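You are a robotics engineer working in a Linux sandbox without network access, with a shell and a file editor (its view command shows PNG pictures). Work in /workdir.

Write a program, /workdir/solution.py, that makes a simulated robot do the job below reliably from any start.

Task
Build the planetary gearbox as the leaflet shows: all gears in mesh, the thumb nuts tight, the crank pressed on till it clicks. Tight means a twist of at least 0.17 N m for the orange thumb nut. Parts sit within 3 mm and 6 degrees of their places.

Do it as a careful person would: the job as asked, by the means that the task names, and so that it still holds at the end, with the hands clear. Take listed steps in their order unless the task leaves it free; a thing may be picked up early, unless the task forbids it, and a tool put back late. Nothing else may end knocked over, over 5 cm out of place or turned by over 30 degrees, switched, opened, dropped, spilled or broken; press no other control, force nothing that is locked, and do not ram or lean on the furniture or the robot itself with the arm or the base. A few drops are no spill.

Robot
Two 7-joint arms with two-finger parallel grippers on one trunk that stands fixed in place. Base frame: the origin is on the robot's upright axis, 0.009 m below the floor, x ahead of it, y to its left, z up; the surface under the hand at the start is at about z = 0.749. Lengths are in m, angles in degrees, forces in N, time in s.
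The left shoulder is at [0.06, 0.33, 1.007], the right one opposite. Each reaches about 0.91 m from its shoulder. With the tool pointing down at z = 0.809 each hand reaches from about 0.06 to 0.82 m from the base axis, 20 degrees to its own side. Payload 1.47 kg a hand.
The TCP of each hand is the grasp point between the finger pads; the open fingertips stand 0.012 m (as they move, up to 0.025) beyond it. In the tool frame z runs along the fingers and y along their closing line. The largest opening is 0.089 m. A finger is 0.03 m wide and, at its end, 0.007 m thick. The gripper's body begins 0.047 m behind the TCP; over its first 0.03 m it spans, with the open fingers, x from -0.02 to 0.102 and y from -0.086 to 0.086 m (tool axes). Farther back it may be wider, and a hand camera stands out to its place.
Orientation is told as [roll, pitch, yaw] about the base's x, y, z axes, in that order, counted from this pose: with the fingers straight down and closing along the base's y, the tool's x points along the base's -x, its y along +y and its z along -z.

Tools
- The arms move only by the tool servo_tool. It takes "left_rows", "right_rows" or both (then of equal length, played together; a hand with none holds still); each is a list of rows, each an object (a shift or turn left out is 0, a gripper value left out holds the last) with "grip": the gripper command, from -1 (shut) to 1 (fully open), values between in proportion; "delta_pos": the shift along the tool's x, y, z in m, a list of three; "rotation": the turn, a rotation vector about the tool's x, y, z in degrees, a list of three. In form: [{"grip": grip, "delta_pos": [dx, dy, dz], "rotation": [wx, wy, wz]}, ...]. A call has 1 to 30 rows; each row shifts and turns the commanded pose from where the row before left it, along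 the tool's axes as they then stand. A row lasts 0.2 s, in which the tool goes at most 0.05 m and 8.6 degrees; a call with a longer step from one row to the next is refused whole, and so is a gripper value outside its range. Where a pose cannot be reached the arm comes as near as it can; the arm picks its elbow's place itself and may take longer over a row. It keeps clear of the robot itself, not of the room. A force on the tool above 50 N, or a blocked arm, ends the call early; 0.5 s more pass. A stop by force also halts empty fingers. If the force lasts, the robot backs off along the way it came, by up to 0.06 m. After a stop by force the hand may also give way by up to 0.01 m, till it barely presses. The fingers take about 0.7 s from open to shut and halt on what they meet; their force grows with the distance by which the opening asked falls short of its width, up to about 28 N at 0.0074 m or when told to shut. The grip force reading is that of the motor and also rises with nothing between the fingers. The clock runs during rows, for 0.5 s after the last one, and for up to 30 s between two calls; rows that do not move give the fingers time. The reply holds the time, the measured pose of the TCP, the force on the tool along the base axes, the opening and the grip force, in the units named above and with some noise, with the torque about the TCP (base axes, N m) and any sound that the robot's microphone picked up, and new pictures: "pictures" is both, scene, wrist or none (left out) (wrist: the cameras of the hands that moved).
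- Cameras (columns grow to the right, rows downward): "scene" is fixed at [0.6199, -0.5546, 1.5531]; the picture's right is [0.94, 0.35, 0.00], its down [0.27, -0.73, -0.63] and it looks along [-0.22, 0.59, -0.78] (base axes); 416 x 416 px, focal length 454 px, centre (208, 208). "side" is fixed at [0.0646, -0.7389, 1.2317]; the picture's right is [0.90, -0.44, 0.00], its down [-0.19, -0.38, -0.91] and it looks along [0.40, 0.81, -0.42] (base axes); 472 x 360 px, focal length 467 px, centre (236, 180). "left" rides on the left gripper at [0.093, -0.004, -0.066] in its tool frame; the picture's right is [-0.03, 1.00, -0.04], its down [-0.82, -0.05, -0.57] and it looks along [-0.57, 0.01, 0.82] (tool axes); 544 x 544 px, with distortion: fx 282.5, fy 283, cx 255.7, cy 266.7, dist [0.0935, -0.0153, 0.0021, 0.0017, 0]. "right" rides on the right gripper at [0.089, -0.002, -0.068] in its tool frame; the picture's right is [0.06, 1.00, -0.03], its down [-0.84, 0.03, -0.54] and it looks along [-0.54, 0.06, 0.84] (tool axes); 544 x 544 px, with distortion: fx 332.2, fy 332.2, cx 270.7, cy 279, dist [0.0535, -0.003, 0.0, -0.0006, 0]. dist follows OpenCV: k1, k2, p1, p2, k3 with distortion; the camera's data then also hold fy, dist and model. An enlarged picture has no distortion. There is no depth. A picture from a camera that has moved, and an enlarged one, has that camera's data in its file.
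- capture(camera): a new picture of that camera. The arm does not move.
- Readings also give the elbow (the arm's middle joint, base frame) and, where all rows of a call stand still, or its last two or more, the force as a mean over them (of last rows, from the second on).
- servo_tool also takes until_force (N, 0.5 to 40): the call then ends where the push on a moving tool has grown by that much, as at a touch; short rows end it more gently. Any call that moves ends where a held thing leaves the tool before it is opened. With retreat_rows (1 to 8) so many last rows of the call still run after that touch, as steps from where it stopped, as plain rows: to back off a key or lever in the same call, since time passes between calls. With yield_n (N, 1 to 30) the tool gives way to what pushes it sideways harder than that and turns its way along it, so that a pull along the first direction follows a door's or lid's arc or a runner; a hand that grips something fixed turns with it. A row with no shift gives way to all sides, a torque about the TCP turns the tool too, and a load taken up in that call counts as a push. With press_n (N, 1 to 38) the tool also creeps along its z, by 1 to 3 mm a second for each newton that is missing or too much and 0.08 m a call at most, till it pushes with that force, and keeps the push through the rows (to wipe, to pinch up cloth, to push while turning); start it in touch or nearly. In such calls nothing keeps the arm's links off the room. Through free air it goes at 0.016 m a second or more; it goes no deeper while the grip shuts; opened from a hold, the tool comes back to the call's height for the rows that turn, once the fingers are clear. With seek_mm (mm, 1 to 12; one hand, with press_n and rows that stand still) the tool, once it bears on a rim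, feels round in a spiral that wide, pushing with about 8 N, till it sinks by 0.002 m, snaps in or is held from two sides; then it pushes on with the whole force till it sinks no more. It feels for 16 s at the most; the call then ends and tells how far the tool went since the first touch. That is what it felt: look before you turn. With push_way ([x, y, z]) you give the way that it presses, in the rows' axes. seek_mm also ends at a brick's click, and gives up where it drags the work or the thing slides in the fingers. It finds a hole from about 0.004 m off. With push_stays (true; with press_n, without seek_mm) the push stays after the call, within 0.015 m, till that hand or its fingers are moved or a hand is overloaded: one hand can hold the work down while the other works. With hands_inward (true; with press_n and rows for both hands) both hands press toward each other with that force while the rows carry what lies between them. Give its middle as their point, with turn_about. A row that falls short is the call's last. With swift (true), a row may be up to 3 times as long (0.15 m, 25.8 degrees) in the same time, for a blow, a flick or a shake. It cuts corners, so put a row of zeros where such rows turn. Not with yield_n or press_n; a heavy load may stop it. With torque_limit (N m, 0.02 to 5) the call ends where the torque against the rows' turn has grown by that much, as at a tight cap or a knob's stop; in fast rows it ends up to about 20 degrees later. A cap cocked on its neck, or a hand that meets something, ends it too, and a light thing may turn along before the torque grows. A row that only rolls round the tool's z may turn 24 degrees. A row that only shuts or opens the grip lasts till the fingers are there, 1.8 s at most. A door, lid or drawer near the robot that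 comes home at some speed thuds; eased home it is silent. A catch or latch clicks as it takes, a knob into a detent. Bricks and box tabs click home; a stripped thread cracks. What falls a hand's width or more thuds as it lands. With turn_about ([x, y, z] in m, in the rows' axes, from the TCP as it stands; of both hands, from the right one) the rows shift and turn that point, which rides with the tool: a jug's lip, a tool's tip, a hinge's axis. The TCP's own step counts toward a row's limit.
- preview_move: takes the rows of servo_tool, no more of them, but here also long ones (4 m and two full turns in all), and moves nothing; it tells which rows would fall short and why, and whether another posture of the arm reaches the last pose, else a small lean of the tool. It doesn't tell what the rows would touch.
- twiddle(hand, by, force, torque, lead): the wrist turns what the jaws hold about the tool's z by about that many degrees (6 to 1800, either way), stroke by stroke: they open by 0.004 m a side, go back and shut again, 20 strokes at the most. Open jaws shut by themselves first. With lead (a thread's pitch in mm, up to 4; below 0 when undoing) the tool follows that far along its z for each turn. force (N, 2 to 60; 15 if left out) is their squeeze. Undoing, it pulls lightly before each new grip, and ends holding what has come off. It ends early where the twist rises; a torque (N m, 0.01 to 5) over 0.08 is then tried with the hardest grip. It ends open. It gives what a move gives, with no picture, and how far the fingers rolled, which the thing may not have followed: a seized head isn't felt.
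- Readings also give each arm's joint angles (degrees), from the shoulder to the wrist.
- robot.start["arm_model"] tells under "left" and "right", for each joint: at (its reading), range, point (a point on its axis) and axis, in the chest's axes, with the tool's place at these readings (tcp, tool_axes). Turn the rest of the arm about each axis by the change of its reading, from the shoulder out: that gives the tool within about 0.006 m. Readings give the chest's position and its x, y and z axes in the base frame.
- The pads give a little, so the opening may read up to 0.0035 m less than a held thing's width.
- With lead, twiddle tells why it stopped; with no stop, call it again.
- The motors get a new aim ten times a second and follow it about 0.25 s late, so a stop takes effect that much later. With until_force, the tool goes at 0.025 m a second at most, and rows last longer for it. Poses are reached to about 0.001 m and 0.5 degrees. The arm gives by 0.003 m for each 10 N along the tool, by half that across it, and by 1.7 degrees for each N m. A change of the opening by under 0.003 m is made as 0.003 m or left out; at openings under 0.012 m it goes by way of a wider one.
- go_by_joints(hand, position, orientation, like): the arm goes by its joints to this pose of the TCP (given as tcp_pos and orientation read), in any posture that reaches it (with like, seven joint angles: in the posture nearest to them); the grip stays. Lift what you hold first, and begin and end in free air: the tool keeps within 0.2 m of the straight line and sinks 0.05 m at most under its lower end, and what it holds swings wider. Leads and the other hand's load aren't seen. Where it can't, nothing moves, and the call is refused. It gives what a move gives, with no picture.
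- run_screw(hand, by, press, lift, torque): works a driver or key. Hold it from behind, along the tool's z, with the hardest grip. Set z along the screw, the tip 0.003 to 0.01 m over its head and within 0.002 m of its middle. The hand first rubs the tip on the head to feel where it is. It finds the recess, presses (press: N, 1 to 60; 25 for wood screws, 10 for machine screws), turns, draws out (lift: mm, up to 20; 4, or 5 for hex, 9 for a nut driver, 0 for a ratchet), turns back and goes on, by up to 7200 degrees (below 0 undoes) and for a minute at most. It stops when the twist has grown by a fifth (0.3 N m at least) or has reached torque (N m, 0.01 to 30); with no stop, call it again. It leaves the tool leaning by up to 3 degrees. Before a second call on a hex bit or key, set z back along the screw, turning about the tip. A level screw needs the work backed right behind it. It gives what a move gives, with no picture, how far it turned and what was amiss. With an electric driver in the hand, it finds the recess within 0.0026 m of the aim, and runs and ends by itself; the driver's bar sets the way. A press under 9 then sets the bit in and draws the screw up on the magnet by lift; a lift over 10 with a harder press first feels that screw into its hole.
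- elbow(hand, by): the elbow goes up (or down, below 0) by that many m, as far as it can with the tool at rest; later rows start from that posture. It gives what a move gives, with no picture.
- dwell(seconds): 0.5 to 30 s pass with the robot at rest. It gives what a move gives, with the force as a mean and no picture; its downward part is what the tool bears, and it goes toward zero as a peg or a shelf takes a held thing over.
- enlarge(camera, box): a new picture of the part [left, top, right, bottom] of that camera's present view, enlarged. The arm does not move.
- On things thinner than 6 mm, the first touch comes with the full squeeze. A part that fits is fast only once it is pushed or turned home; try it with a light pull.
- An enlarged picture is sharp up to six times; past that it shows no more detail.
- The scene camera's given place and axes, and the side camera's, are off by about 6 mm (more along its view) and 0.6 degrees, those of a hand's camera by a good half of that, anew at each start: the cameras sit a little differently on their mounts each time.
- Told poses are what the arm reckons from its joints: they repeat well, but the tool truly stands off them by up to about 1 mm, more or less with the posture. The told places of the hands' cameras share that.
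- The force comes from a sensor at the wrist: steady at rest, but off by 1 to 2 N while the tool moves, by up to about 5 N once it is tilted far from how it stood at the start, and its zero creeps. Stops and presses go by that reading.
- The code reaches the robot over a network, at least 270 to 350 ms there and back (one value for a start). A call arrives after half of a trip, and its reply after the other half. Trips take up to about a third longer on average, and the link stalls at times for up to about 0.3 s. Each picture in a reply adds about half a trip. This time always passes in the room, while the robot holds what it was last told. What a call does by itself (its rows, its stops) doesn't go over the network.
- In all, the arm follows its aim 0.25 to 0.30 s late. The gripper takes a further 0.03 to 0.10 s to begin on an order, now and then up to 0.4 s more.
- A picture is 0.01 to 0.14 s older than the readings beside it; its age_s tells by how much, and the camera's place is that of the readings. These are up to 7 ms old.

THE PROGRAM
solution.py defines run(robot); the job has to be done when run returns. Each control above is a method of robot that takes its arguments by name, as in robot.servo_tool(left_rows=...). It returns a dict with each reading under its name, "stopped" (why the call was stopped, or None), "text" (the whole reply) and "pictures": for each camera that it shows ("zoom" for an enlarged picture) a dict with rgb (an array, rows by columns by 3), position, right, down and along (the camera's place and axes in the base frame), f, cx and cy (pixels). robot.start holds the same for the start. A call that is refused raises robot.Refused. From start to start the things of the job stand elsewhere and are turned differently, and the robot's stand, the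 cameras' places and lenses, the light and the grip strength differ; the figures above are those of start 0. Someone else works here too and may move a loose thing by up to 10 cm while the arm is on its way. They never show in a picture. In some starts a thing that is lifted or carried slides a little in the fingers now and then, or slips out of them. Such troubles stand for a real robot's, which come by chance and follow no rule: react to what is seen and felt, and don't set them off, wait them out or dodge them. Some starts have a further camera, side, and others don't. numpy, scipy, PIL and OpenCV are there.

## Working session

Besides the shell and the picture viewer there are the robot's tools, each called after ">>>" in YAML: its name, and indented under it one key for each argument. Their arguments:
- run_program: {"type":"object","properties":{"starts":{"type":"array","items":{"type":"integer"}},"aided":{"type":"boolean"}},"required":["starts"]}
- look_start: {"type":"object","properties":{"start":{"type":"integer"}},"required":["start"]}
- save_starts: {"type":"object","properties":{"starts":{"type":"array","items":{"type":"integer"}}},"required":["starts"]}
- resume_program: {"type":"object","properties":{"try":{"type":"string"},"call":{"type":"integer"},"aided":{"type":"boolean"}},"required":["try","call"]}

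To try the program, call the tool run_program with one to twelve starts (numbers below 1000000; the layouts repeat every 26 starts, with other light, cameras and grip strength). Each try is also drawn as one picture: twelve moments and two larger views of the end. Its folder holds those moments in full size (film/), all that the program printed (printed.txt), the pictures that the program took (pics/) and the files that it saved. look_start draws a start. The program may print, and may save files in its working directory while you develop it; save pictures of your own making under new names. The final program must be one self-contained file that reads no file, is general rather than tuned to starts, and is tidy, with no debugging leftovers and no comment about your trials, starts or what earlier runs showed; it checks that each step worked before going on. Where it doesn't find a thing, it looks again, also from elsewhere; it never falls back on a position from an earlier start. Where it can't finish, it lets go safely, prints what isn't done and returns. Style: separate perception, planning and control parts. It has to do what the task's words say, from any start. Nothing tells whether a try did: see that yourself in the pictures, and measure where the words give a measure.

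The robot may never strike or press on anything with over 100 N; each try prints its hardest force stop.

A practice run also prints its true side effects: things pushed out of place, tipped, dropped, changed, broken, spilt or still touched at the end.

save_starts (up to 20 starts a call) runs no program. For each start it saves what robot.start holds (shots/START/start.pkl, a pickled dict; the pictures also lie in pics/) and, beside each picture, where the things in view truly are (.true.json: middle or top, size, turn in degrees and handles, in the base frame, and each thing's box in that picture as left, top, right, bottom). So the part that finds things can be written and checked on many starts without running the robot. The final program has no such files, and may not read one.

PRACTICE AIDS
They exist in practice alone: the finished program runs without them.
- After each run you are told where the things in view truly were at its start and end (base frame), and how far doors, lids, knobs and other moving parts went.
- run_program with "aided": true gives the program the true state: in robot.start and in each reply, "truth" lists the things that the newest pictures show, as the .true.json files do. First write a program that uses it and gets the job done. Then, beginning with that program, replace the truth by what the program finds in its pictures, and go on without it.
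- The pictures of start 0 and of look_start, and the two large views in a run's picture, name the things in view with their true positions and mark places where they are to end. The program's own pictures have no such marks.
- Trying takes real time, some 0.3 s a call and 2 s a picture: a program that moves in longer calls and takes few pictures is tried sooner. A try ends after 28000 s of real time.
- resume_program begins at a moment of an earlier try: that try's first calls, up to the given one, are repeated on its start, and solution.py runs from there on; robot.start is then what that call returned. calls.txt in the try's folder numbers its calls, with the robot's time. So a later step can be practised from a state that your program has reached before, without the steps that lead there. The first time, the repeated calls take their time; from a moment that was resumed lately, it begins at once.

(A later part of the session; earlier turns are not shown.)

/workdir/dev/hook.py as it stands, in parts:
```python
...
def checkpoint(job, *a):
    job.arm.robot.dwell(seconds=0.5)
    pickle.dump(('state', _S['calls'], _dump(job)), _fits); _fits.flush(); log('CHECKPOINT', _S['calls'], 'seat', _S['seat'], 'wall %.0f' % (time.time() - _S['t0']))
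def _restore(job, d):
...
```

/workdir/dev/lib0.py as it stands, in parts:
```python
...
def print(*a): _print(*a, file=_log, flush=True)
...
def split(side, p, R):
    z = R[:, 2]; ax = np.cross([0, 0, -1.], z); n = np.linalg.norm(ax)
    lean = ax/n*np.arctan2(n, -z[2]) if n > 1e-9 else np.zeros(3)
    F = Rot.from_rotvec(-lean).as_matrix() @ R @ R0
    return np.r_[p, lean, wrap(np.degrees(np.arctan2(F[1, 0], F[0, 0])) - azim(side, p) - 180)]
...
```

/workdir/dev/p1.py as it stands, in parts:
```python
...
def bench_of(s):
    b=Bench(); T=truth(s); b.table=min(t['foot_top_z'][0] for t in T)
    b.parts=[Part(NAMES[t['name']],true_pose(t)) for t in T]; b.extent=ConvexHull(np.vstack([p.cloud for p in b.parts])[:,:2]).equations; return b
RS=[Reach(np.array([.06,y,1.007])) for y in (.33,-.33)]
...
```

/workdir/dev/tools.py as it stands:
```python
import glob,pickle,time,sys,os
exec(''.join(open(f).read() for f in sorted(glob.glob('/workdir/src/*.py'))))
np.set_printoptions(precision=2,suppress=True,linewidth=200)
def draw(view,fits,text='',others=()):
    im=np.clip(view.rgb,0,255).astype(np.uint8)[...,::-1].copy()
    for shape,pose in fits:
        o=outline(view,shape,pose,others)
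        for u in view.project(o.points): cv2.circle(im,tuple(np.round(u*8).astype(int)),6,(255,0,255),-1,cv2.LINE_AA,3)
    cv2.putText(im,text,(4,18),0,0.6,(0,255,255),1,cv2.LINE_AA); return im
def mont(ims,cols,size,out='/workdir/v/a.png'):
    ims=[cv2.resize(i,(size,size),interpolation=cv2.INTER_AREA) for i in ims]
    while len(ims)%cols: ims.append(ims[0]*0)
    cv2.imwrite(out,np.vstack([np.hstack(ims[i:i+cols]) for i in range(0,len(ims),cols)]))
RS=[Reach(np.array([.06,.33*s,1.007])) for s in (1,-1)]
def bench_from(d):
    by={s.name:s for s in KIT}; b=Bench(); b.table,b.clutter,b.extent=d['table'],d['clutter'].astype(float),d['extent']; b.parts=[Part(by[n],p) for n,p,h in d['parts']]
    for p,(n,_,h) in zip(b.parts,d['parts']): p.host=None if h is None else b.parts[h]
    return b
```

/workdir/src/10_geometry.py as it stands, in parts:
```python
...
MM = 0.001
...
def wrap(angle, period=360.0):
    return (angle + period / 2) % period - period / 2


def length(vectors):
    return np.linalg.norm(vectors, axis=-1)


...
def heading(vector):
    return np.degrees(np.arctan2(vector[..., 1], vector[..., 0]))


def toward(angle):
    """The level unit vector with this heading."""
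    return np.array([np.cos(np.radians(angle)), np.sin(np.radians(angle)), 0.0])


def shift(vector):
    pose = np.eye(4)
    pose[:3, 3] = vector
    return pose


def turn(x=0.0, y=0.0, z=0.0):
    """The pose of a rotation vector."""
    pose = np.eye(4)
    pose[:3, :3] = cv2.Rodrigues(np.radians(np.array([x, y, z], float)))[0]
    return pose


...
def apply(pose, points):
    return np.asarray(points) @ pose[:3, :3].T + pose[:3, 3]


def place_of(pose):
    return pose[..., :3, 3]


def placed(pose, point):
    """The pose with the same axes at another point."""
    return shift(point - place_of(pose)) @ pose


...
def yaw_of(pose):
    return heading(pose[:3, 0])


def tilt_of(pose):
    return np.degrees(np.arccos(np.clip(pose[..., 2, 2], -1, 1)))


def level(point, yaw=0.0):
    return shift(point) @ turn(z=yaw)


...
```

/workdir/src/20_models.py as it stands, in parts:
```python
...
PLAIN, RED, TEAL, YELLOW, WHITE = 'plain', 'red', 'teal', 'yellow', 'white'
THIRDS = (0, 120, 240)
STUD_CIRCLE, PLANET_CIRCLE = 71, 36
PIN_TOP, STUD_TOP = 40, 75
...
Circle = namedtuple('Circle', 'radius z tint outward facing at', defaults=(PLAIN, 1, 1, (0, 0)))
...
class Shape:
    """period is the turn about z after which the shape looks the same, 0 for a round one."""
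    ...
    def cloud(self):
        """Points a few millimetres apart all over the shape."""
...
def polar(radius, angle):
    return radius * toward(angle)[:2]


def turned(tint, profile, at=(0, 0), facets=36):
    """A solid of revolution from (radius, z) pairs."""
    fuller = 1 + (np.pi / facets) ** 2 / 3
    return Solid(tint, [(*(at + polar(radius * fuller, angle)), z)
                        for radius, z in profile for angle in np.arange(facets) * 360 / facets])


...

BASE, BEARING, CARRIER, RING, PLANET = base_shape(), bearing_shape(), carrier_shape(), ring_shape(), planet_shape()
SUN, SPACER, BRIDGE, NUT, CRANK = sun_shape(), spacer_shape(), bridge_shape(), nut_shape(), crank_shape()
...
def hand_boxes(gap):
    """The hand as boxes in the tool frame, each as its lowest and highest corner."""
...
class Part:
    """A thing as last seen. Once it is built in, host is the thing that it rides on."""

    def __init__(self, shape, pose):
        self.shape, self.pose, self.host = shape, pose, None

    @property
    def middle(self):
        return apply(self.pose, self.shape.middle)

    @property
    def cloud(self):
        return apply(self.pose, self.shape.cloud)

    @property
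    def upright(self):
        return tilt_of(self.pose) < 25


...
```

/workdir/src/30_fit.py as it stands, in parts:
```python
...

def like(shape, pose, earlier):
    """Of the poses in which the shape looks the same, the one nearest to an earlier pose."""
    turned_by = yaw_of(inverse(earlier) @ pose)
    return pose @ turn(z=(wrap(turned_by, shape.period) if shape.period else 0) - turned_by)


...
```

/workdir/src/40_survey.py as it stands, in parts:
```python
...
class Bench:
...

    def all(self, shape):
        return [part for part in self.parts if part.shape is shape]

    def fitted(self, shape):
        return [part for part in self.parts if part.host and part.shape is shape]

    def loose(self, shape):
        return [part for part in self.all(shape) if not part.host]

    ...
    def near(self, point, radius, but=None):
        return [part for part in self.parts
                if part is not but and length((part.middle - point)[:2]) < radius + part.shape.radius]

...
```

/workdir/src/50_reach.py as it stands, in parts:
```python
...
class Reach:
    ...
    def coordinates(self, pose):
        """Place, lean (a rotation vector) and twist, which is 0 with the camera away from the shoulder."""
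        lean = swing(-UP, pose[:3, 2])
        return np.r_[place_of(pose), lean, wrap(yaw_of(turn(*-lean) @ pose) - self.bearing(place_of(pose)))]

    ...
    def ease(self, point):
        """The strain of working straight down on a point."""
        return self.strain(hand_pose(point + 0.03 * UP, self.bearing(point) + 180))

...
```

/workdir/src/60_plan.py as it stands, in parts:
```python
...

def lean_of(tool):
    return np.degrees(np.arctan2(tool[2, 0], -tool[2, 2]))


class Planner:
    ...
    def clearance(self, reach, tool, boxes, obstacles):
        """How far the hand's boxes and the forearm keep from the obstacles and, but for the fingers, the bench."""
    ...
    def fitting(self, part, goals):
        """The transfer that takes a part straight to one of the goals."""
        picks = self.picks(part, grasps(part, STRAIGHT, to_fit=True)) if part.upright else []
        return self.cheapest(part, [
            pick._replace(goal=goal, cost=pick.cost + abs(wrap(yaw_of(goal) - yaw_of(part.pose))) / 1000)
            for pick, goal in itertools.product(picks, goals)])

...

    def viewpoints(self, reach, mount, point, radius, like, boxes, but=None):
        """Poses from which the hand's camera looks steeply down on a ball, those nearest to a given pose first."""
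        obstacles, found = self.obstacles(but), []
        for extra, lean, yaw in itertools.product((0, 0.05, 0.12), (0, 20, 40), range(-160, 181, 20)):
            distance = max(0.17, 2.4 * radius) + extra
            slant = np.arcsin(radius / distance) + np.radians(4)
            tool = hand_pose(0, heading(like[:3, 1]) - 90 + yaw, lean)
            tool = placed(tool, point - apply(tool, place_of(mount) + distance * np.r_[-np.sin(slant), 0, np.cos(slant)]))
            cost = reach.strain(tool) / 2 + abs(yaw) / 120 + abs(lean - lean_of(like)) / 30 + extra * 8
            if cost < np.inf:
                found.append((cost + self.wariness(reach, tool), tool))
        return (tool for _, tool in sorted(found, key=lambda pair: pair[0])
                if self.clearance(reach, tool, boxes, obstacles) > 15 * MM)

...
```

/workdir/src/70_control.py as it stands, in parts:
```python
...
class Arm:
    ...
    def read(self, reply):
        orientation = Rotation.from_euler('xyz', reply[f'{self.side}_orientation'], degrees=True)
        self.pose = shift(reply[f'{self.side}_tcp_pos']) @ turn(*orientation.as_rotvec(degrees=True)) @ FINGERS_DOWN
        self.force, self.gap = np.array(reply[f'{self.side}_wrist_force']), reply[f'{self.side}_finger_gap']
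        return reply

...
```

```bash
cd /workdir && for r in 013 019 020 022; do grep -h "CHECKPOINT\|END" runs/${r}_start0/log.txt | tr '\n' ';' | sed 's/CHECKPOINT//g'; echo; done; tail -3 runs/026_start0/calls.txt; W=150 dev/L 020 244 400 | grep -v "dwell\|CHECKPOINT" | sed -n 1,100p
```

```text
94/146  94 seat 0 wall 117;112/178  112 seat 1 wall 145;130/206  130 seat 2 wall 171;130/206 END wall 171;
95/148  95 seat 0 wall 1;129/200  129 seat 1 wall 55;147/232  147 seat 2 wall 86;165/262  165 seat 3 wall 120;195/307  195 seat 4 wall 174;225/351  225 seat 5 wall 226;244/394  244 seat 6 wall 265;244/394 END wall 265;
245/395  245 seat 6 wall 241;282/453  282 seat 7 wall 336;312/500  312 seat 8 wall 392;343/545  343 seat 9 wall 457;370/588  370 seat 10 wall 556;401/631  401 seat 11 wall 643;419/663  419 seat 12 wall 682;438/700  438 seat 13 wall 749;456/734  456 seat 14 wall 795;456/734 END wall 796;
457/735  457 seat 14 wall 583;492/783  492 seat 15 wall 744;522/1012  522 seat 16 wall 1978;522/1012 END wall 1978;
551 1023.1 s servo_tool
552 1024.2 s servo_tool
553 1024.5 s enlarge
245 PICK planet gear(592.7 383.9 -0.1 y20.9 t0.0) T(L c1.1 open32 goal(420.1 4.8 24.4 y13.7 t0.0))
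245 PARK right
246 r 22 [298.7 -500.8 370.1] [0. 0.2 -149.9] F [-0.3 0.2 0.1] T0.00 gap19.8
247 l 14 [607.3 427.7 109.] [-0.1 0. 66.1] F [-0.1 0. -0.4] T-0.01 gap14.1
248 l 1 [607.4 427.8 108.9] [0. 0. 66.1] F [0.1 0. -0.3] T-0.01 gap32.0
249 fit [249] planet gear (592.6 383.5 0.2 y20.9 t0.0) d [-0.1 -0.4 0.3] dy0.0 s0.93
250 l 3 [591.8 384.1 65.7] [0. 0.1 66.1] F [0. 0. 0.] T-0.01 gap32.0
251 l 5 uf4 [592.8 384.4 43.7] [0. 0. 66.1] F [0.2 0.1 -0.1] T0.00 gap32.0
252 l 1 [592.8 384.4 43.8] [0. 0.1 66.1] F [0.2 0.1 -0.1] T0.00 gap17.3
252 FIND_SEAT seat:planet gear[420.1 4.8 24.4] (420.6 5.6 68.1 y-121.3 t0.0)
253 l 12 [419.8 28.8 159.3] [0.1 0. 58.8] F [0.4 0.3 -0.3] T-0.01 gap17.3
254 fit [254] gearbox base (431.1 38.9 -0.1 y12.1 t0.0) d [-0.3 0.1 0.2] dy-0.1 s0.73
254 fit [254] ring gear (431.4 38.9 14.6 y12.2 t0.4) d [0.2 -0.3 0.] dy-0.0 s0.78
254 fit [254] planet carrier (430.9 38.3 15.6 y10.2 t0.2) d [-0. -0.9 0.] dy0.3 s0.87
255 fit [255] bearing (418.8 4.2 24.7 y25.2 t0.8) d [-1.1 0.2 -0.] dy0.0 s0.98
255 CHECK_LOAD
256 fit [256] planet gear (418.5 28.5 115.7 y13.4 t0.5) d [0.2 0.7 0.4] dy-0.3 s0.96
257 l 1 [419.8 6. 141.5] [0.3 0.6 62.1] F [0.4 -0.1 -0.2] T-0.01 gap17.3
258 l 11 uf5 [418. 4.7 87.] [0.4 0.7 62.] F [0.2 0.1 -0.2] T-0.01 gap17.3
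259 l 14 uf2.5 [418.6 4.8 81.6] [0.4 0.7 62.] F [0.1 0.1 0.3] T-0.01 gap17.3 @6: TOUCH
259 >> touch off [-1.02, 0.15, 13.99]
260 l 1 [418.7 5. 81.3] [0.1 0.8 62.] F [0.8 2.2 6.8] T-0.01 gap17.3
261 l 1 [418.6 6. 80.] [0. 0.8 62.] F [1.2 1.3 6.] T0.00 gap17.3
262 l 1 [419. 6.2 78.4] [0.2 0.7 62.] F [-0.2 5.3 9.1] T-0.05 gap17.3
263 l 1 [417.1 5. 80.3] [0.3 0.6 62.] F [0.1 -0.2 -0.7] T-0.03 gap17.3
263 >> pressed+2 off [-2.41, 0.38, 12.69]
264 fit [264] planet gear (415.8 2.4 37.4 y16.6 t7.3) d [-1. -2.4 0.4] dy-0.1 s0.82
265 l 10 uf2.5 [417.6 5.1 79.2] [0.4 0.7 62.] F [0.3 0.1 0.] T-0.01 gap17.3 @3: TOUCH
265 >> touch off [-3.02, -1.99, 11.99]
265 LET_GO
266 l 1 [417.6 5.1 79.3] [0.3 0.7 62.] F [0.2 -0.2 0.1] T-0.01 gap24.3
267 l 2 [413.9 2.7 110.2] [0.3 0.7 62.] F [0.1 0.4 -0.2] T-0.01 gap24.3
268 l 1 [414.1 3. 89.6] [0.4 0.7 62.] F [0.1 0.1 -0.3] T-0.01 gap24.3
269 l 1 [414. 2.9 90.8] [0.4 0.7 62.] F [0.2 0.1 0.] T-0.02 gap5.1
270 l 8 uf2 [413.8 2.8 78.3] [0.4 0.7 62.] F [0.1 0.2 0.] T-0.01 gap5.1
271 l 1 [414. 2.7 76.7] [0.2 0.8 62.] F [0.3 -0.6 3.8] T-0.02 gap4.8
272 l 1 [413.6 2.2 76.4] [0. 0.7 61.9] F [0.2 -0.1 10.2] T0.00 gap4.8
273 l 1 [413.5 2. 76.1] [-0.2 0.7 62.] F [0.5 0.9 16.6] T-0.01 gap4.8
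274 l 1 [413.2 2.3 75.9] [-0.4 0.8 62.] F [0.7 0. 21.2] T0.01 gap5.8
275 l 1 [413.3 2.2 75.4] [-0.5 0.8 61.9] F [-1.3 2.4 29.3] T0.02 gap6.4
276 l 1 [412.8 2.7 77.7] [0.3 0.7 62.] F [1.5 -0.7 0.1] T-0.01 gap5.8
276 >> pressed to 1.111583001348837
277 l 1 [414.4 2.9 90.] [0.4 0.7 62.] F [-0.1 0.1 -0.3] T-0.02 gap5.1
278 l 1 [414.6 2.8 90.] [0.4 0.7 62.] F [0. 0.1 -0.5] T-0.02 gap5.1
278 CHECK_SEATED planet gear(418.8 4.2 25.5 y16.6 t7.3) seat:planet gear[418.8 4.2 24.4]
280 l 2 [437.5 49.3 134.8] [-0.2 0.1 61.7] F [0.1 0. -0.1] T-0.02 gap5.1
281 fit [279, 281] planet gear (418.9 7.0 25.4 y15.7 t8.5) d [-0.2 0.4 -0.1] dy-0.9 s0.20
282 PICK planet gear(446.5 210.8 -0.0 y5.4 t0.0) T(L c1.3 open32 goal(466.5 43.9 24.4 y20.4 t0.0))
283 l 18 [401. 200.9 109.] [0.1 0.2 -174.5] F [0.1 0. 0.] T-0.03 gap5.1
284 l 1 [401.2 200.7 109.1] [0.1 0.2 -174.6] F [0. -0.2 0.] T-0.02 gap32.0
285 fit [285] planet gear (446.5 210.3 0.2 y5.5 t0.0) d [0. -0.5 0.2] dy0.1 s0.93
286 l 3 [446.9 209.6 65.8] [0.1 0.2 -174.7] F [0.2 0.1 0.] T-0.01 gap32.0
287 l 5 uf4 [446.4 209.6 43.1] [0.1 0.2 -174.6] F [-0.1 0. 0.2] T-0.02 gap32.0
288 l 1 [446.6 209.5 43.4] [0.1 0.2 -174.6] F [-0.2 0. 0.1] T-0.02 gap17.9
288 FIND_SEAT seat:planet gear[466.5 43.9 24.4] (466.5 44.0 67.6 y20.4 t0.0)
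289 l 6 [448.2 40.6 158.8] [0.1 -0.2 -159.5] F [-0.1 0. -0.4] T-0.02 gap17.9
290 fit [290] gearbox base (431.0 38.6 0.1 y11.9 t0.0) d [-0.2 -0.3 0.2] dy-0.2 s0.83
290 fit [290] ring gear (430.6 38.5 14.8 y11.9 t0.4) d [-0.6 -0.1 0.1] dy-0.1 s0.85
290 fit [290] planet carrier (431.4 38.7 15.7 y9.9 t0.2) d [0.6 0.6 -0.2] dy-0.1 s0.87
290 fit [290] planet gear (417.1 5.4 25.5 y53.3 t8.5) d [-2.1 -1.9 0.] dy7.8 s0.40
291 fit [291] bearing (466.2 44.9 24.0 y-16.3 t1.4) d [-0.8 0.8 -0.] dy0.0 s0.99
291 CHECK_LOAD
292 fit [292] planet gear (448.1 40.3 115.6 y21.1 t0.8) d [0.2 -0.3 0.4] dy0.6 s0.93
293 l 1 [465.5 44.7 139.9] [0.1 0.4 -165.1] F [-0.2 -0.2 -0.2] T-0.02 gap17.9
294 l 11 uf5 [466.5 44.9 86.5] [0.1 0.4 -165.] F [0.1 0.1 -0.3] T-0.02 gap17.9
295 l 14 uf2.5 [466.5 45.1 68.6] [0.1 0.4 -165.] F [0.3 0.1 0.5] T-0.02 gap17.9 @14: TOUCH
295 >> touch off [0.73, -0.08, 1.38]
296 l 1 [466.4 45. 68.4] [0.2 0.5 -165.] F [0.6 0.9 7.2] T-0.02 gap17.9
297 l 1 [466.3 45.1 70.3] [0.1 0.4 -165.] F [0.2 0.1 -0.5] T-0.02 gap17.9
297 >> pressed+2 off [0.53, -0.08, 3.08]
298 fit [298] planet gear (466.5 44.5 27.6 y15.6 t1.0) d [-0.2 -0. 0.1] dy-0.1 s0.62
299 l 4 uf2.5 [466.8 45.2 68.6] [0.1 0.4 -165.] F [0.1 0.1 0.5] T-0.01 gap17.9 @4: TOUCH
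299 >> touch off [0.87, -0.01, 1.5]
299 LET_GO
300 l 1 [466.8 45.1 68.6] [-0.4 0.3 -165.] F [0.1 0. -0.2] T-0.02 gap25.0
301 l 2 [468.1 44.6 100.6] [-0.2 0.5 -165.2] F [0. 0.2 -0.2] T-0.02 gap25.0
302 l 1 [467.1 45.2 79.3] [-0.2 0.5 -165.2] F [0.1 -0.1 -0.2] T-0.01 gap25.0
303 l 1 [467.4 45.5 79.4] [-0.2 0.5 -165.2] F [0.2 0. -0.2] T-0.01 gap6.1
304 l 8 uf2 [467.7 45.3 75.] [-0.2 0.5 -165.2] F [0.2 0.1 0.3] T-0.02 gap6.1 @5: TOUCH
305 l 1 [467.7 45.1 74.7] [-0.1 0.7 -165.1] F [0.5 1.1 6.9] T-0.02 gap6.1
306 l 1 [468.5 45.5 77.] [-0.2 0.5 -165.2] F [-0.2 0. -0.4] T-0.03 gap6.1
306 >> pressed to 0.4115830013488031
307 l 1 [467.7 45.3 80.] [-0.2 0.6 -165.2] F [0. 0.3 -0.3] T-0.02 gap6.1
308 l 1 [467.7 45.1 79.9] [-0.2 0.5 -165.2] F [0. 0.3 -0.3] T-0.02 gap6.1
308 CHECK_SEATED planet gear(466.2 44.9 24.8 y15.5 t1.0) seat:planet gear[466.2 44.9 24.4]
310 l 3 [422.1 29.6 133.] [0. 0.2 -165.] F [0.1 0.1 -0.4] T-0.02 gap6.1
311 fit [309, 311] planet gear (466.2 45.2 26.4 y14.9 t0.5) d [0.5 0. 1.6] dy-0.7 s0.84
312 PICK planet gear(557.2 22.8 0.2 y-0.7 t0.0) T(L c1.5 open32 goal(408.7 66.9 24.4 y-9.4 t0.0))
313 l 11 [531.1 60.3 108.8] [-0.1 -0.1 119.2] F [0.1 -0.3 0.] T-0.01 gap6.1
314 l 1 [531. 60.4 108.6] [-0.2 -0.1 119.3] F [0.1 -0.2 -0.2] T-0.02 gap32.0
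315 fit [315] planet gear (557.0 22.4 0.4 y-0.7 t0.0) d [-0.2 -0.4 0.2] dy-0.0 s0.93
316 l 5 [557.4 21.9 64.8] [-0.1 -0.2 119.3] F [-0.1 -0.1 -0.5] T-0.02 gap32.0
317 l 5 uf4 [557.5 22. 43.4] [0. -0.1 119.3] F [0.1 -0.1 0.] T-0.02 gap32.0
318 l 1 [557.4 22.3 42.9] [0. -0.1 119.3] F [0. -0.1 0.] T-0.02 gap17.9
318 FIND_SEAT seat:planet gear[408.7 66.9 24.4] (408.8 66.7 66.8 y-69.4 t0.0)
319 l 7 [432.1 22.7 158.2] [0.1 -0.1 110.6] F [-0.1 -0.7 -0.6] T-0.04 gap17.9
320 fit [320] gearbox base (430.7 38.5 0.1 y11.8 t0.0) d [-0.2 -0.1 -0.] dy-0.1 s0.80
320 fit [320] ring gear (430.4 38.2 14.7 y11.9 t0.4) d [0. -0.2 -0.1] dy0.0 s0.76
320 fit [320] planet carrier (430.9 38.2 15.6 y10.1 t0.2) d [-0.2 -0.4 -0.] dy0.2 s0.75
320 fit [320] planet gear (465.9 44.7 26.4 y15.0 t0.5) d [0.2 -0.1 0.] dy-0.0 s0.84
```

```bash
cd /workdir && cp -r src src_old && python3 - <<'E'
import re
def sub(f,a,b):
    s=open(f).read(); assert s.count(a)==1,(f,a,s.count(a)); open(f,'w').write(s.replace(a,b))
sub('src/20_models.py','''BASE, BEARING, CARRIER, RING, PLANET =''','''def tip_shape(name, radius, point):
    """The end of a pin."""
    return Shape(name, PLAIN, 0, [turned(PLAIN, [(radius, 0), (radius, 12.1), (point, 14)], facets=24)],
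                 [Circle(point, 14)])


PIN, STUD = tip_shape('pin', 3.8, 2.6), tip_shape('stud', 3, 2)
BASE, BEARING, CARRIER, RING, PLANET =''')
sub('src/30_fit.py','def like(shape, pose, earlier):','def nearest_alike(shape, pose, earlier):')
sub('src/40_survey.py','''    def all(self, shape):''','''    @property
    def landmark(self):
        """The part that shows best how the gearbox stands."""
        return (self.fitted(BRIDGE) + self.fitted(RING) + [self.base])[0]

    def all(self, shape):''')
E
cat > src/65_leaflet.py <<'E'
# ----------------------------------------------------------------------------------------------------------------
# Planning: the leaflet
# ----------------------------------------------------------------------------------------------------------------

class Seat:
    """Where a part goes: over a point of its host. The heights are those of the part's foot above the bench: at
    entry it meets its pin, at catch it has to be pressed or screwed on, below release the fingers would be in the
    way, and at height it is home. pin is the shape to aim by, if not the host; yaw tells how to turn the part."""

    def __init__(self, bench, shape, host, at, entry, height, catch=None, release=None, pin=None, yaw=None):
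        self.bench, self.shape, self.host, self.at, self.pin = bench, shape, host, np.r_[at, 0] * MM, pin
        self.entry, self.height = entry * MM, height * MM
        self.catch, self.release = (catch or height) * MM, (release or height) * MM
        self.yaw = yaw or (lambda seat: yaw_of(host.pose))

    def at_height(self, height):
        return np.r_[apply(self.host.pose, self.at)[:2], self.bench.table + height]

    @property
    def point(self):
        return self.at_height(self.height)

    @property
    def guide(self):
        return Part(self.pin, shift(self.at_height(self.entry - self.pin.height))) if self.pin else self.host

    @property
    def hover(self):
        """The height at which a held part is clear of the studs and doesn't hide its pin."""
        return max(STUD_TOP * MM + 0.02, self.entry + 0.03)

    def goals(self):
        return [level(self.at_height(self.release), self.yaw(self) + angle)
                for angle in range(0, 360, self.shape.period % 360 or 15)]

    def yaw_near(self, yaw):
        """The turn of the part that fits and is nearest to a given one."""
        return yaw if self.shape in (BEARING, SPACER, NUT, CRANK) else yaw + wrap(self.yaw(self) - yaw, self.shape.period)

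    def way_in(self, yaw, start):
        """The poses through which the part goes down from a height. A planet's teeth have next to no room at the
        ring's wall, so it dips into the ring a little nearer to the middle."""
        inward = 1.2 * MM * toward(heading(self.bench.base.middle - self.point))
        points, dip = [self.at_height(start)], 33 * MM
        if self.shape is PLANET and start > dip + 2 * MM:
            points = [points[0] + inward, self.at_height(dip) + inward, self.at_height(dip - 0.5 * MM)]
        return [level(point, yaw) for point in (*points, self.at_height(self.release))]

    def nudges(self):
        """The small changes of aim to try, one after the other, till the part goes in."""
        twist = np.degrees(1 * MM / self.shape.footprint) if self.shape.period in (30, 120) else 0
        return [np.eye(4)] + [level(radius * MM * toward(angle), side * twist)
                              for radius, angles in ((1.0, (0, 180, 90, 270)), (1.8, (45, 225, 135, 315)))
                              for angle, side in zip(angles, (1, -1, -0.5, 0.5))]

    def perched(self):
        """The part that sits on this seat's pin and has yet to be pressed or screwed home, if there is one."""
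        return next((part for part in self.bench.loose(self.shape) if self.catch > self.height
                     and length((place_of(part.pose) - self.point)[:2]) < 5 * MM and tilt_of(part.pose) < 15
                     and -3 * MM < part.pose[2, 3] - self.point[2] < self.catch - self.height + 2 * MM), None)


def planet_yaw(seat):
    """The turn that puts a planet's tooth into a gap of the ring, which has three times as many."""
    ring = seat.bench.fitted(RING)[0].pose
    direction = heading(seat.point - place_of(ring))
    return direction + 3 * (yaw_of(ring) - direction)


def sun_yaw(seat):
    """The turn that gives the sun a gap for each planet's nearest tooth."""
    yaws = [15 + 2 * heading(planet.middle - seat.point) - yaw_of(planet.pose) for planet in seat.bench.fitted(PLANET)]
    return heading(sum(toward(12 * yaw) for yaw in yaws)) / 12


def leaflet(bench):
    """The seats in the leaflet's order."""
    base, centre, shaft_top = bench.base, (0, 0), 80.2
    pins, studs = ([polar(radius, angle) for angle in THIRDS] for radius in (PLANET_CIRCLE, STUD_CIRCLE))
    yield Seat(bench, BEARING, base, centre, PIN_TOP, 14.3, catch=38, pin=PIN)
    yield Seat(bench, CARRIER, base, centre, PIN_TOP, 15.3, pin=PIN)
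    carrier = bench.fitted(CARRIER)[0]
    yield from (Seat(bench, BEARING, carrier, pin, 34.2, 24.6, catch=31.6) for pin in pins)
    yield Seat(bench, RING, base, centre, STUD_TOP, 14.2)
    for bearing in [bearing for bearing in bench.fitted(BEARING) if bearing.host is carrier]:
        yield Seat(bench, PLANET, bearing, centre, 38.2, 26.1, yaw=planet_yaw)
    yield Seat(bench, SUN, base, centre, PIN_TOP, 24, pin=PIN, yaw=sun_yaw)
    sun = bench.fitted(SUN)[0]
    yield from (Seat(bench, SPACER, base, stud, STUD_TOP, 38.2, pin=STUD) for stud in studs)
    yield Seat(bench, BRIDGE, base, centre, shaft_top, 56.1)
    yield Seat(bench, BEARING, sun, centre, shaft_top, 60.1, catch=78, release=65, pin=PIN)
    yield from (Seat(bench, NUT, base, stud, STUD_TOP, 65.3, catch=71, pin=STUD) for stud in studs)
    yield Seat(bench, CRANK, sun, centre, shaft_top, 70.1, catch=71.1, pin=PIN)


E
sed -n 1,200p runs/019_start0/log.txt | sed -E 's#^([0-9]+)/[0-9]+ #\1 #; s/ +/ /g; s/servo //' | grep -v "fit\|CHECK\|dwell" | cut -c1-140 | sed -n '8,40p'
```

```text
102 l 7 [422.3 25.8 159.3] [ 0.3 -0.1 72.2] F [-0.2 -0.1 -0.2] T-0.01 gap21.8
106 l 1 [431.4 38.8 125.4] [ 0. 0. 71.5] F [-0.4 0.3 -0.1] T0.00 gap21.8
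107 l 11 {'until_force': 5} [430.8 38. 73.4] [ 0.1 0. 71.5] F [-0.1 0.2 0. ] T0.00 gap21.8
108 l 22 {'until_force': 2.5} [431. 38.2 65.6] [ 0.1 0. 71.5] F [0.2 0. 0.1] T-0.01 gap21.8 stopped in row 8 (left hand): TOUCH
108 >> touch off [-0.25, -0.36, 23.76]
108 LET_GO
109 l 1 [431. 38.2 65.6] [ 0.1 0. 71.5] F [ 0. 0. -0.1] T-0.01 gap28.8
110 l 1 [430.7 38.3 74.6] [ 0. 0. 71.5] F [-0.1 0.1 -0.3] T-0.01 gap28.8
111 l 1 [430.6 38.4 74.3] [ 0.1 0. 71.5] F [ 0. 0.1 -0.2] T0.00 gap14.7
112 l 9 {'until_force': 2} [430.5 38.1 70.2] [ 0.1 0. 71.5] F [-0.3 0. 0.2] T0.00 gap14.7 stopped in row 6 (left hand): TOUCH
113 l 1 [430.6 38.1 70.1] [-0.1 0.1 71.5] F [-0.6 1.2 7.1] T0.00 gap14.7
114 l 1 [430.5 38.8 67.9] [-0.3 0.1 71.6] F [-0.2 1.6 10.9] T-0.01 gap14.7
115 l 1 [431. 38.6 66.5] [-0.4 0.1 71.6] F [-1.9 2.9 16.6] T-0.01 gap15.4
116 l 1 [430.4 38.7 64. ] [-0.6 0.2 71.6] F [-0.5 2.5 17. ] T-0.01 gap10.9
117 l 1 [430.5 38.5 61. ] [-0.7 0.3 71.6] F [-1.1 1.9 19.2] T-0.01 gap10.9
118 l 1 [430.4 38.6 57. ] [-0.7 0.4 71.7] F [-1.2 2. 19.2] T0.00 gap11.2
119 l 1 [430.5 38.6 53.2] [-0.7 0.3 71.7] F [-1.1 1.5 19. ] T0.00 gap10.9
120 l 1 [430.6 38.7 48.7] [-0.7 0.3 71.7] F [-0.8 1.8 19.2] T0.01 gap10.9
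121 l 1 [430.5 38.7 46.2] [-0.8 0.3 71.7] F [-0.3 3. 20.7] T-0.01 gap10.9
122 l 1 [430.9 38.7 46.2] [-0.6 0.6 71.5] F [-3.7 5.1 30.8] T0.12 gap11.2
123 l 1 [429.9 37.8 47.8] [ 0. 0.2 71.3] F [0. 0.1 0. ] T0.01 gap14.1
123 >> pressed to -0.4888213081333248
124 l 1 [430.2 38.4 74.4] [-0.1 0.2 71.3] F [0.3 0.2 0. ] T0.00 gap14.1
125 l 1 [430.2 38.3 74.2] [ 0. 0.2 71.3] F [ 0.1 0.2 -0.2] T-0.01 gap14.1
127 l 3 [445.3 96.6 117.6] [ 0. 0.1 71.4] F [ 0.1 -0.2 -0.2] T-0.01 gap14.1
129 PICK planet carrier(546.5 229.9 0.2 y69.9 t0.0) T(L c1.8 open34 goal(430.9 38.8 14.6 y12.1 t0.0))
130 l 16 [524.2 221.1 98.3] [ 0.2 -0.1 -169.7] F [-0.1 -0.2 -0.1] T0.00 gap14.1
131 l 1 [523.9 221.1 98.1] [ 0.1 -0.1 -169.9] F [-0.1 -0.1 0. ] T0.00 gap33.9
133 l 2 [514. 224. 59.4] [ 0.1 -0.1 -169.9] F [0. 0.1 0. ] T0.00 gap33.9
134 l 7 {'until_force': 4} [513.2 223.5 28. ] [ 0.1 -0.1 -169.9] F [0.1 0. 0.3] T-0.01 gap33.9
135 l 1 [513.2 223.5 28.1] [ 0.1 -0.1 -169.9] F [-0.2 0. 0.3] T0.00 gap19.8
135 FIND_SEAT seat:planet carrier[430.9 38.8 14.6] (408.4 63.8 42.4 y-47.9 t0.0)
136 l 10 [437.8 24. 158.7] [ 0. 0. 132.] F [ 0.1 0.4 -0.1] T0.00 gap19.8
```

```bash
cd /workdir && python3 - <<'E'
def sub(f,a,b):
    s=open(f).read(); assert s.count(a)==1,(f,a,s.count(a)); open(f,'w').write(s.replace(a,b))
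f='src/60_plan.py'
sub(f,'''    def viewpoints(self,''','''    def awkwardness(self, base_pose):
        """The strain of working over the studs of a base that stands so."""
        studs = apply(base_pose, [np.r_[polar(STUD_CIRCLE, angle), STUD_TOP + 30] * MM for angle in THIRDS])
        return sum(min(reach.ease(stud) for reach in self.reaches) for stud in studs)

    def nearer_base(self):
        """Where the base should stand for the arms to reach all its studs, if that isn't where it is; and the parts
        that are in its way."""
        base, options = self.bench.base, []
        if self.awkwardness(base.pose) < 0.5:
            return None, []
        clouds = {part: part.cloud[:, :2] for part in self.bench.near(base.middle, 0.2, base)}
        for distance, angle in itertools.product((0.01, 0.02, 0.03, 0.04, 0.06, 0.08), range(100, 261, 20)):
            point = place_of(base.pose) + distance * toward(angle)
            if length((self.bench.clutter - point)[:, :2]).min(initial=1) > BASE.footprint + 0.02:
                blocking = [part for part, cloud in clouds.items()
                            if length(cloud - point[:2]).min() < BASE.footprint + 0.012]
                for yaw in (0, -20, 20):
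                    goal = level(point, yaw_of(base.pose) + yaw)
                    effort = (distance / 0.07) ** 2 + abs(yaw) / 200 + len(blocking) / 4 + 2 * (distance > 0.045)
                    options.append((self.awkwardness(goal) + effort, goal, blocking))
        return min([(self.awkwardness(base.pose), None, []), *options], key=lambda option: option[0])[1:]

    def swing_room(self, reach, tool, gap, part):
        """How far the hand can roll round a part, back and onward from a pose, in steps of the part's period."""
        obstacles, twist = self.obstacles(but=part), reach.coordinates(tool)[6]

        def is_free(angle):
            pose = tool @ turn(z=angle)
            return abs(twist - angle) < 150 and self.clearance(reach, pose, hand_boxes(gap), obstacles) > 2 * MM

        return [max(itertools.takewhile(is_free, np.arange(1, 11) * way * part.shape.period), key=abs, default=0)
                for way in (-1, 1)]

    def viewpoints(self,''')
sub(f,'''            tool = placed(tool, point - apply(tool, place_of(mount) + distance * np.r_[-np.sin(slant), 0, np.cos(slant)]))
''','''            tool = facing(tool, mount, point, distance, slant)
''')
sub(f,"slant = np.arcsin(radius / distance) + np.radians(4)","slant = np.degrees(np.arcsin(radius / distance)) + 4")
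sub(f,'''def lean_of(tool):''','''def facing(tool, mount, point, distance, slant):
    """The tool moved so that its camera has a point at this distance, and at this angle toward the fingers."""
    return shift(point - apply(tool, place_of(mount) + distance * turn(y=-slant)[:3, 2])) @ tool


def lean_of(tool):''')
E
cat > dev/far.py <<'E'
exec(open('/workdir/dev/p1.py').read().split("if __name__")[0])
for s in list(range(26))+[58,33]:
    b=bench_of(s); P=Planner(b,RS); a=P.awkwardness(b.base.pose)
    if a>0.05:
        g,bl=P.nearer_base()
        print(s,'%.2f'%a, g is not None and ((place_of(g)-place_of(b.base.pose))*1e3,round(wrap(yaw_of(g)-yaw_of(b.base.pose))),'%.2f'%P.awkwardness(g),[p.shape.name for p in bl], P.fitting(b.base,[g]) is not None))
E
python3 dev/far.py
```

```text
6 inf (array([-40.,   0.,   0.]), 20, '0.26', [], True)
10 0.79 (array([-28.19,  10.26,   0.  ]), 0, '0.04', [], True)
12 0.62 (array([-9.4 , -3.42,  0.  ]), -20, '0.02', [], True)
16 inf False
21 0.12 False
58 inf (array([-40.,   0.,   0.]), 20, '0.72', [], True)
33 inf False
```

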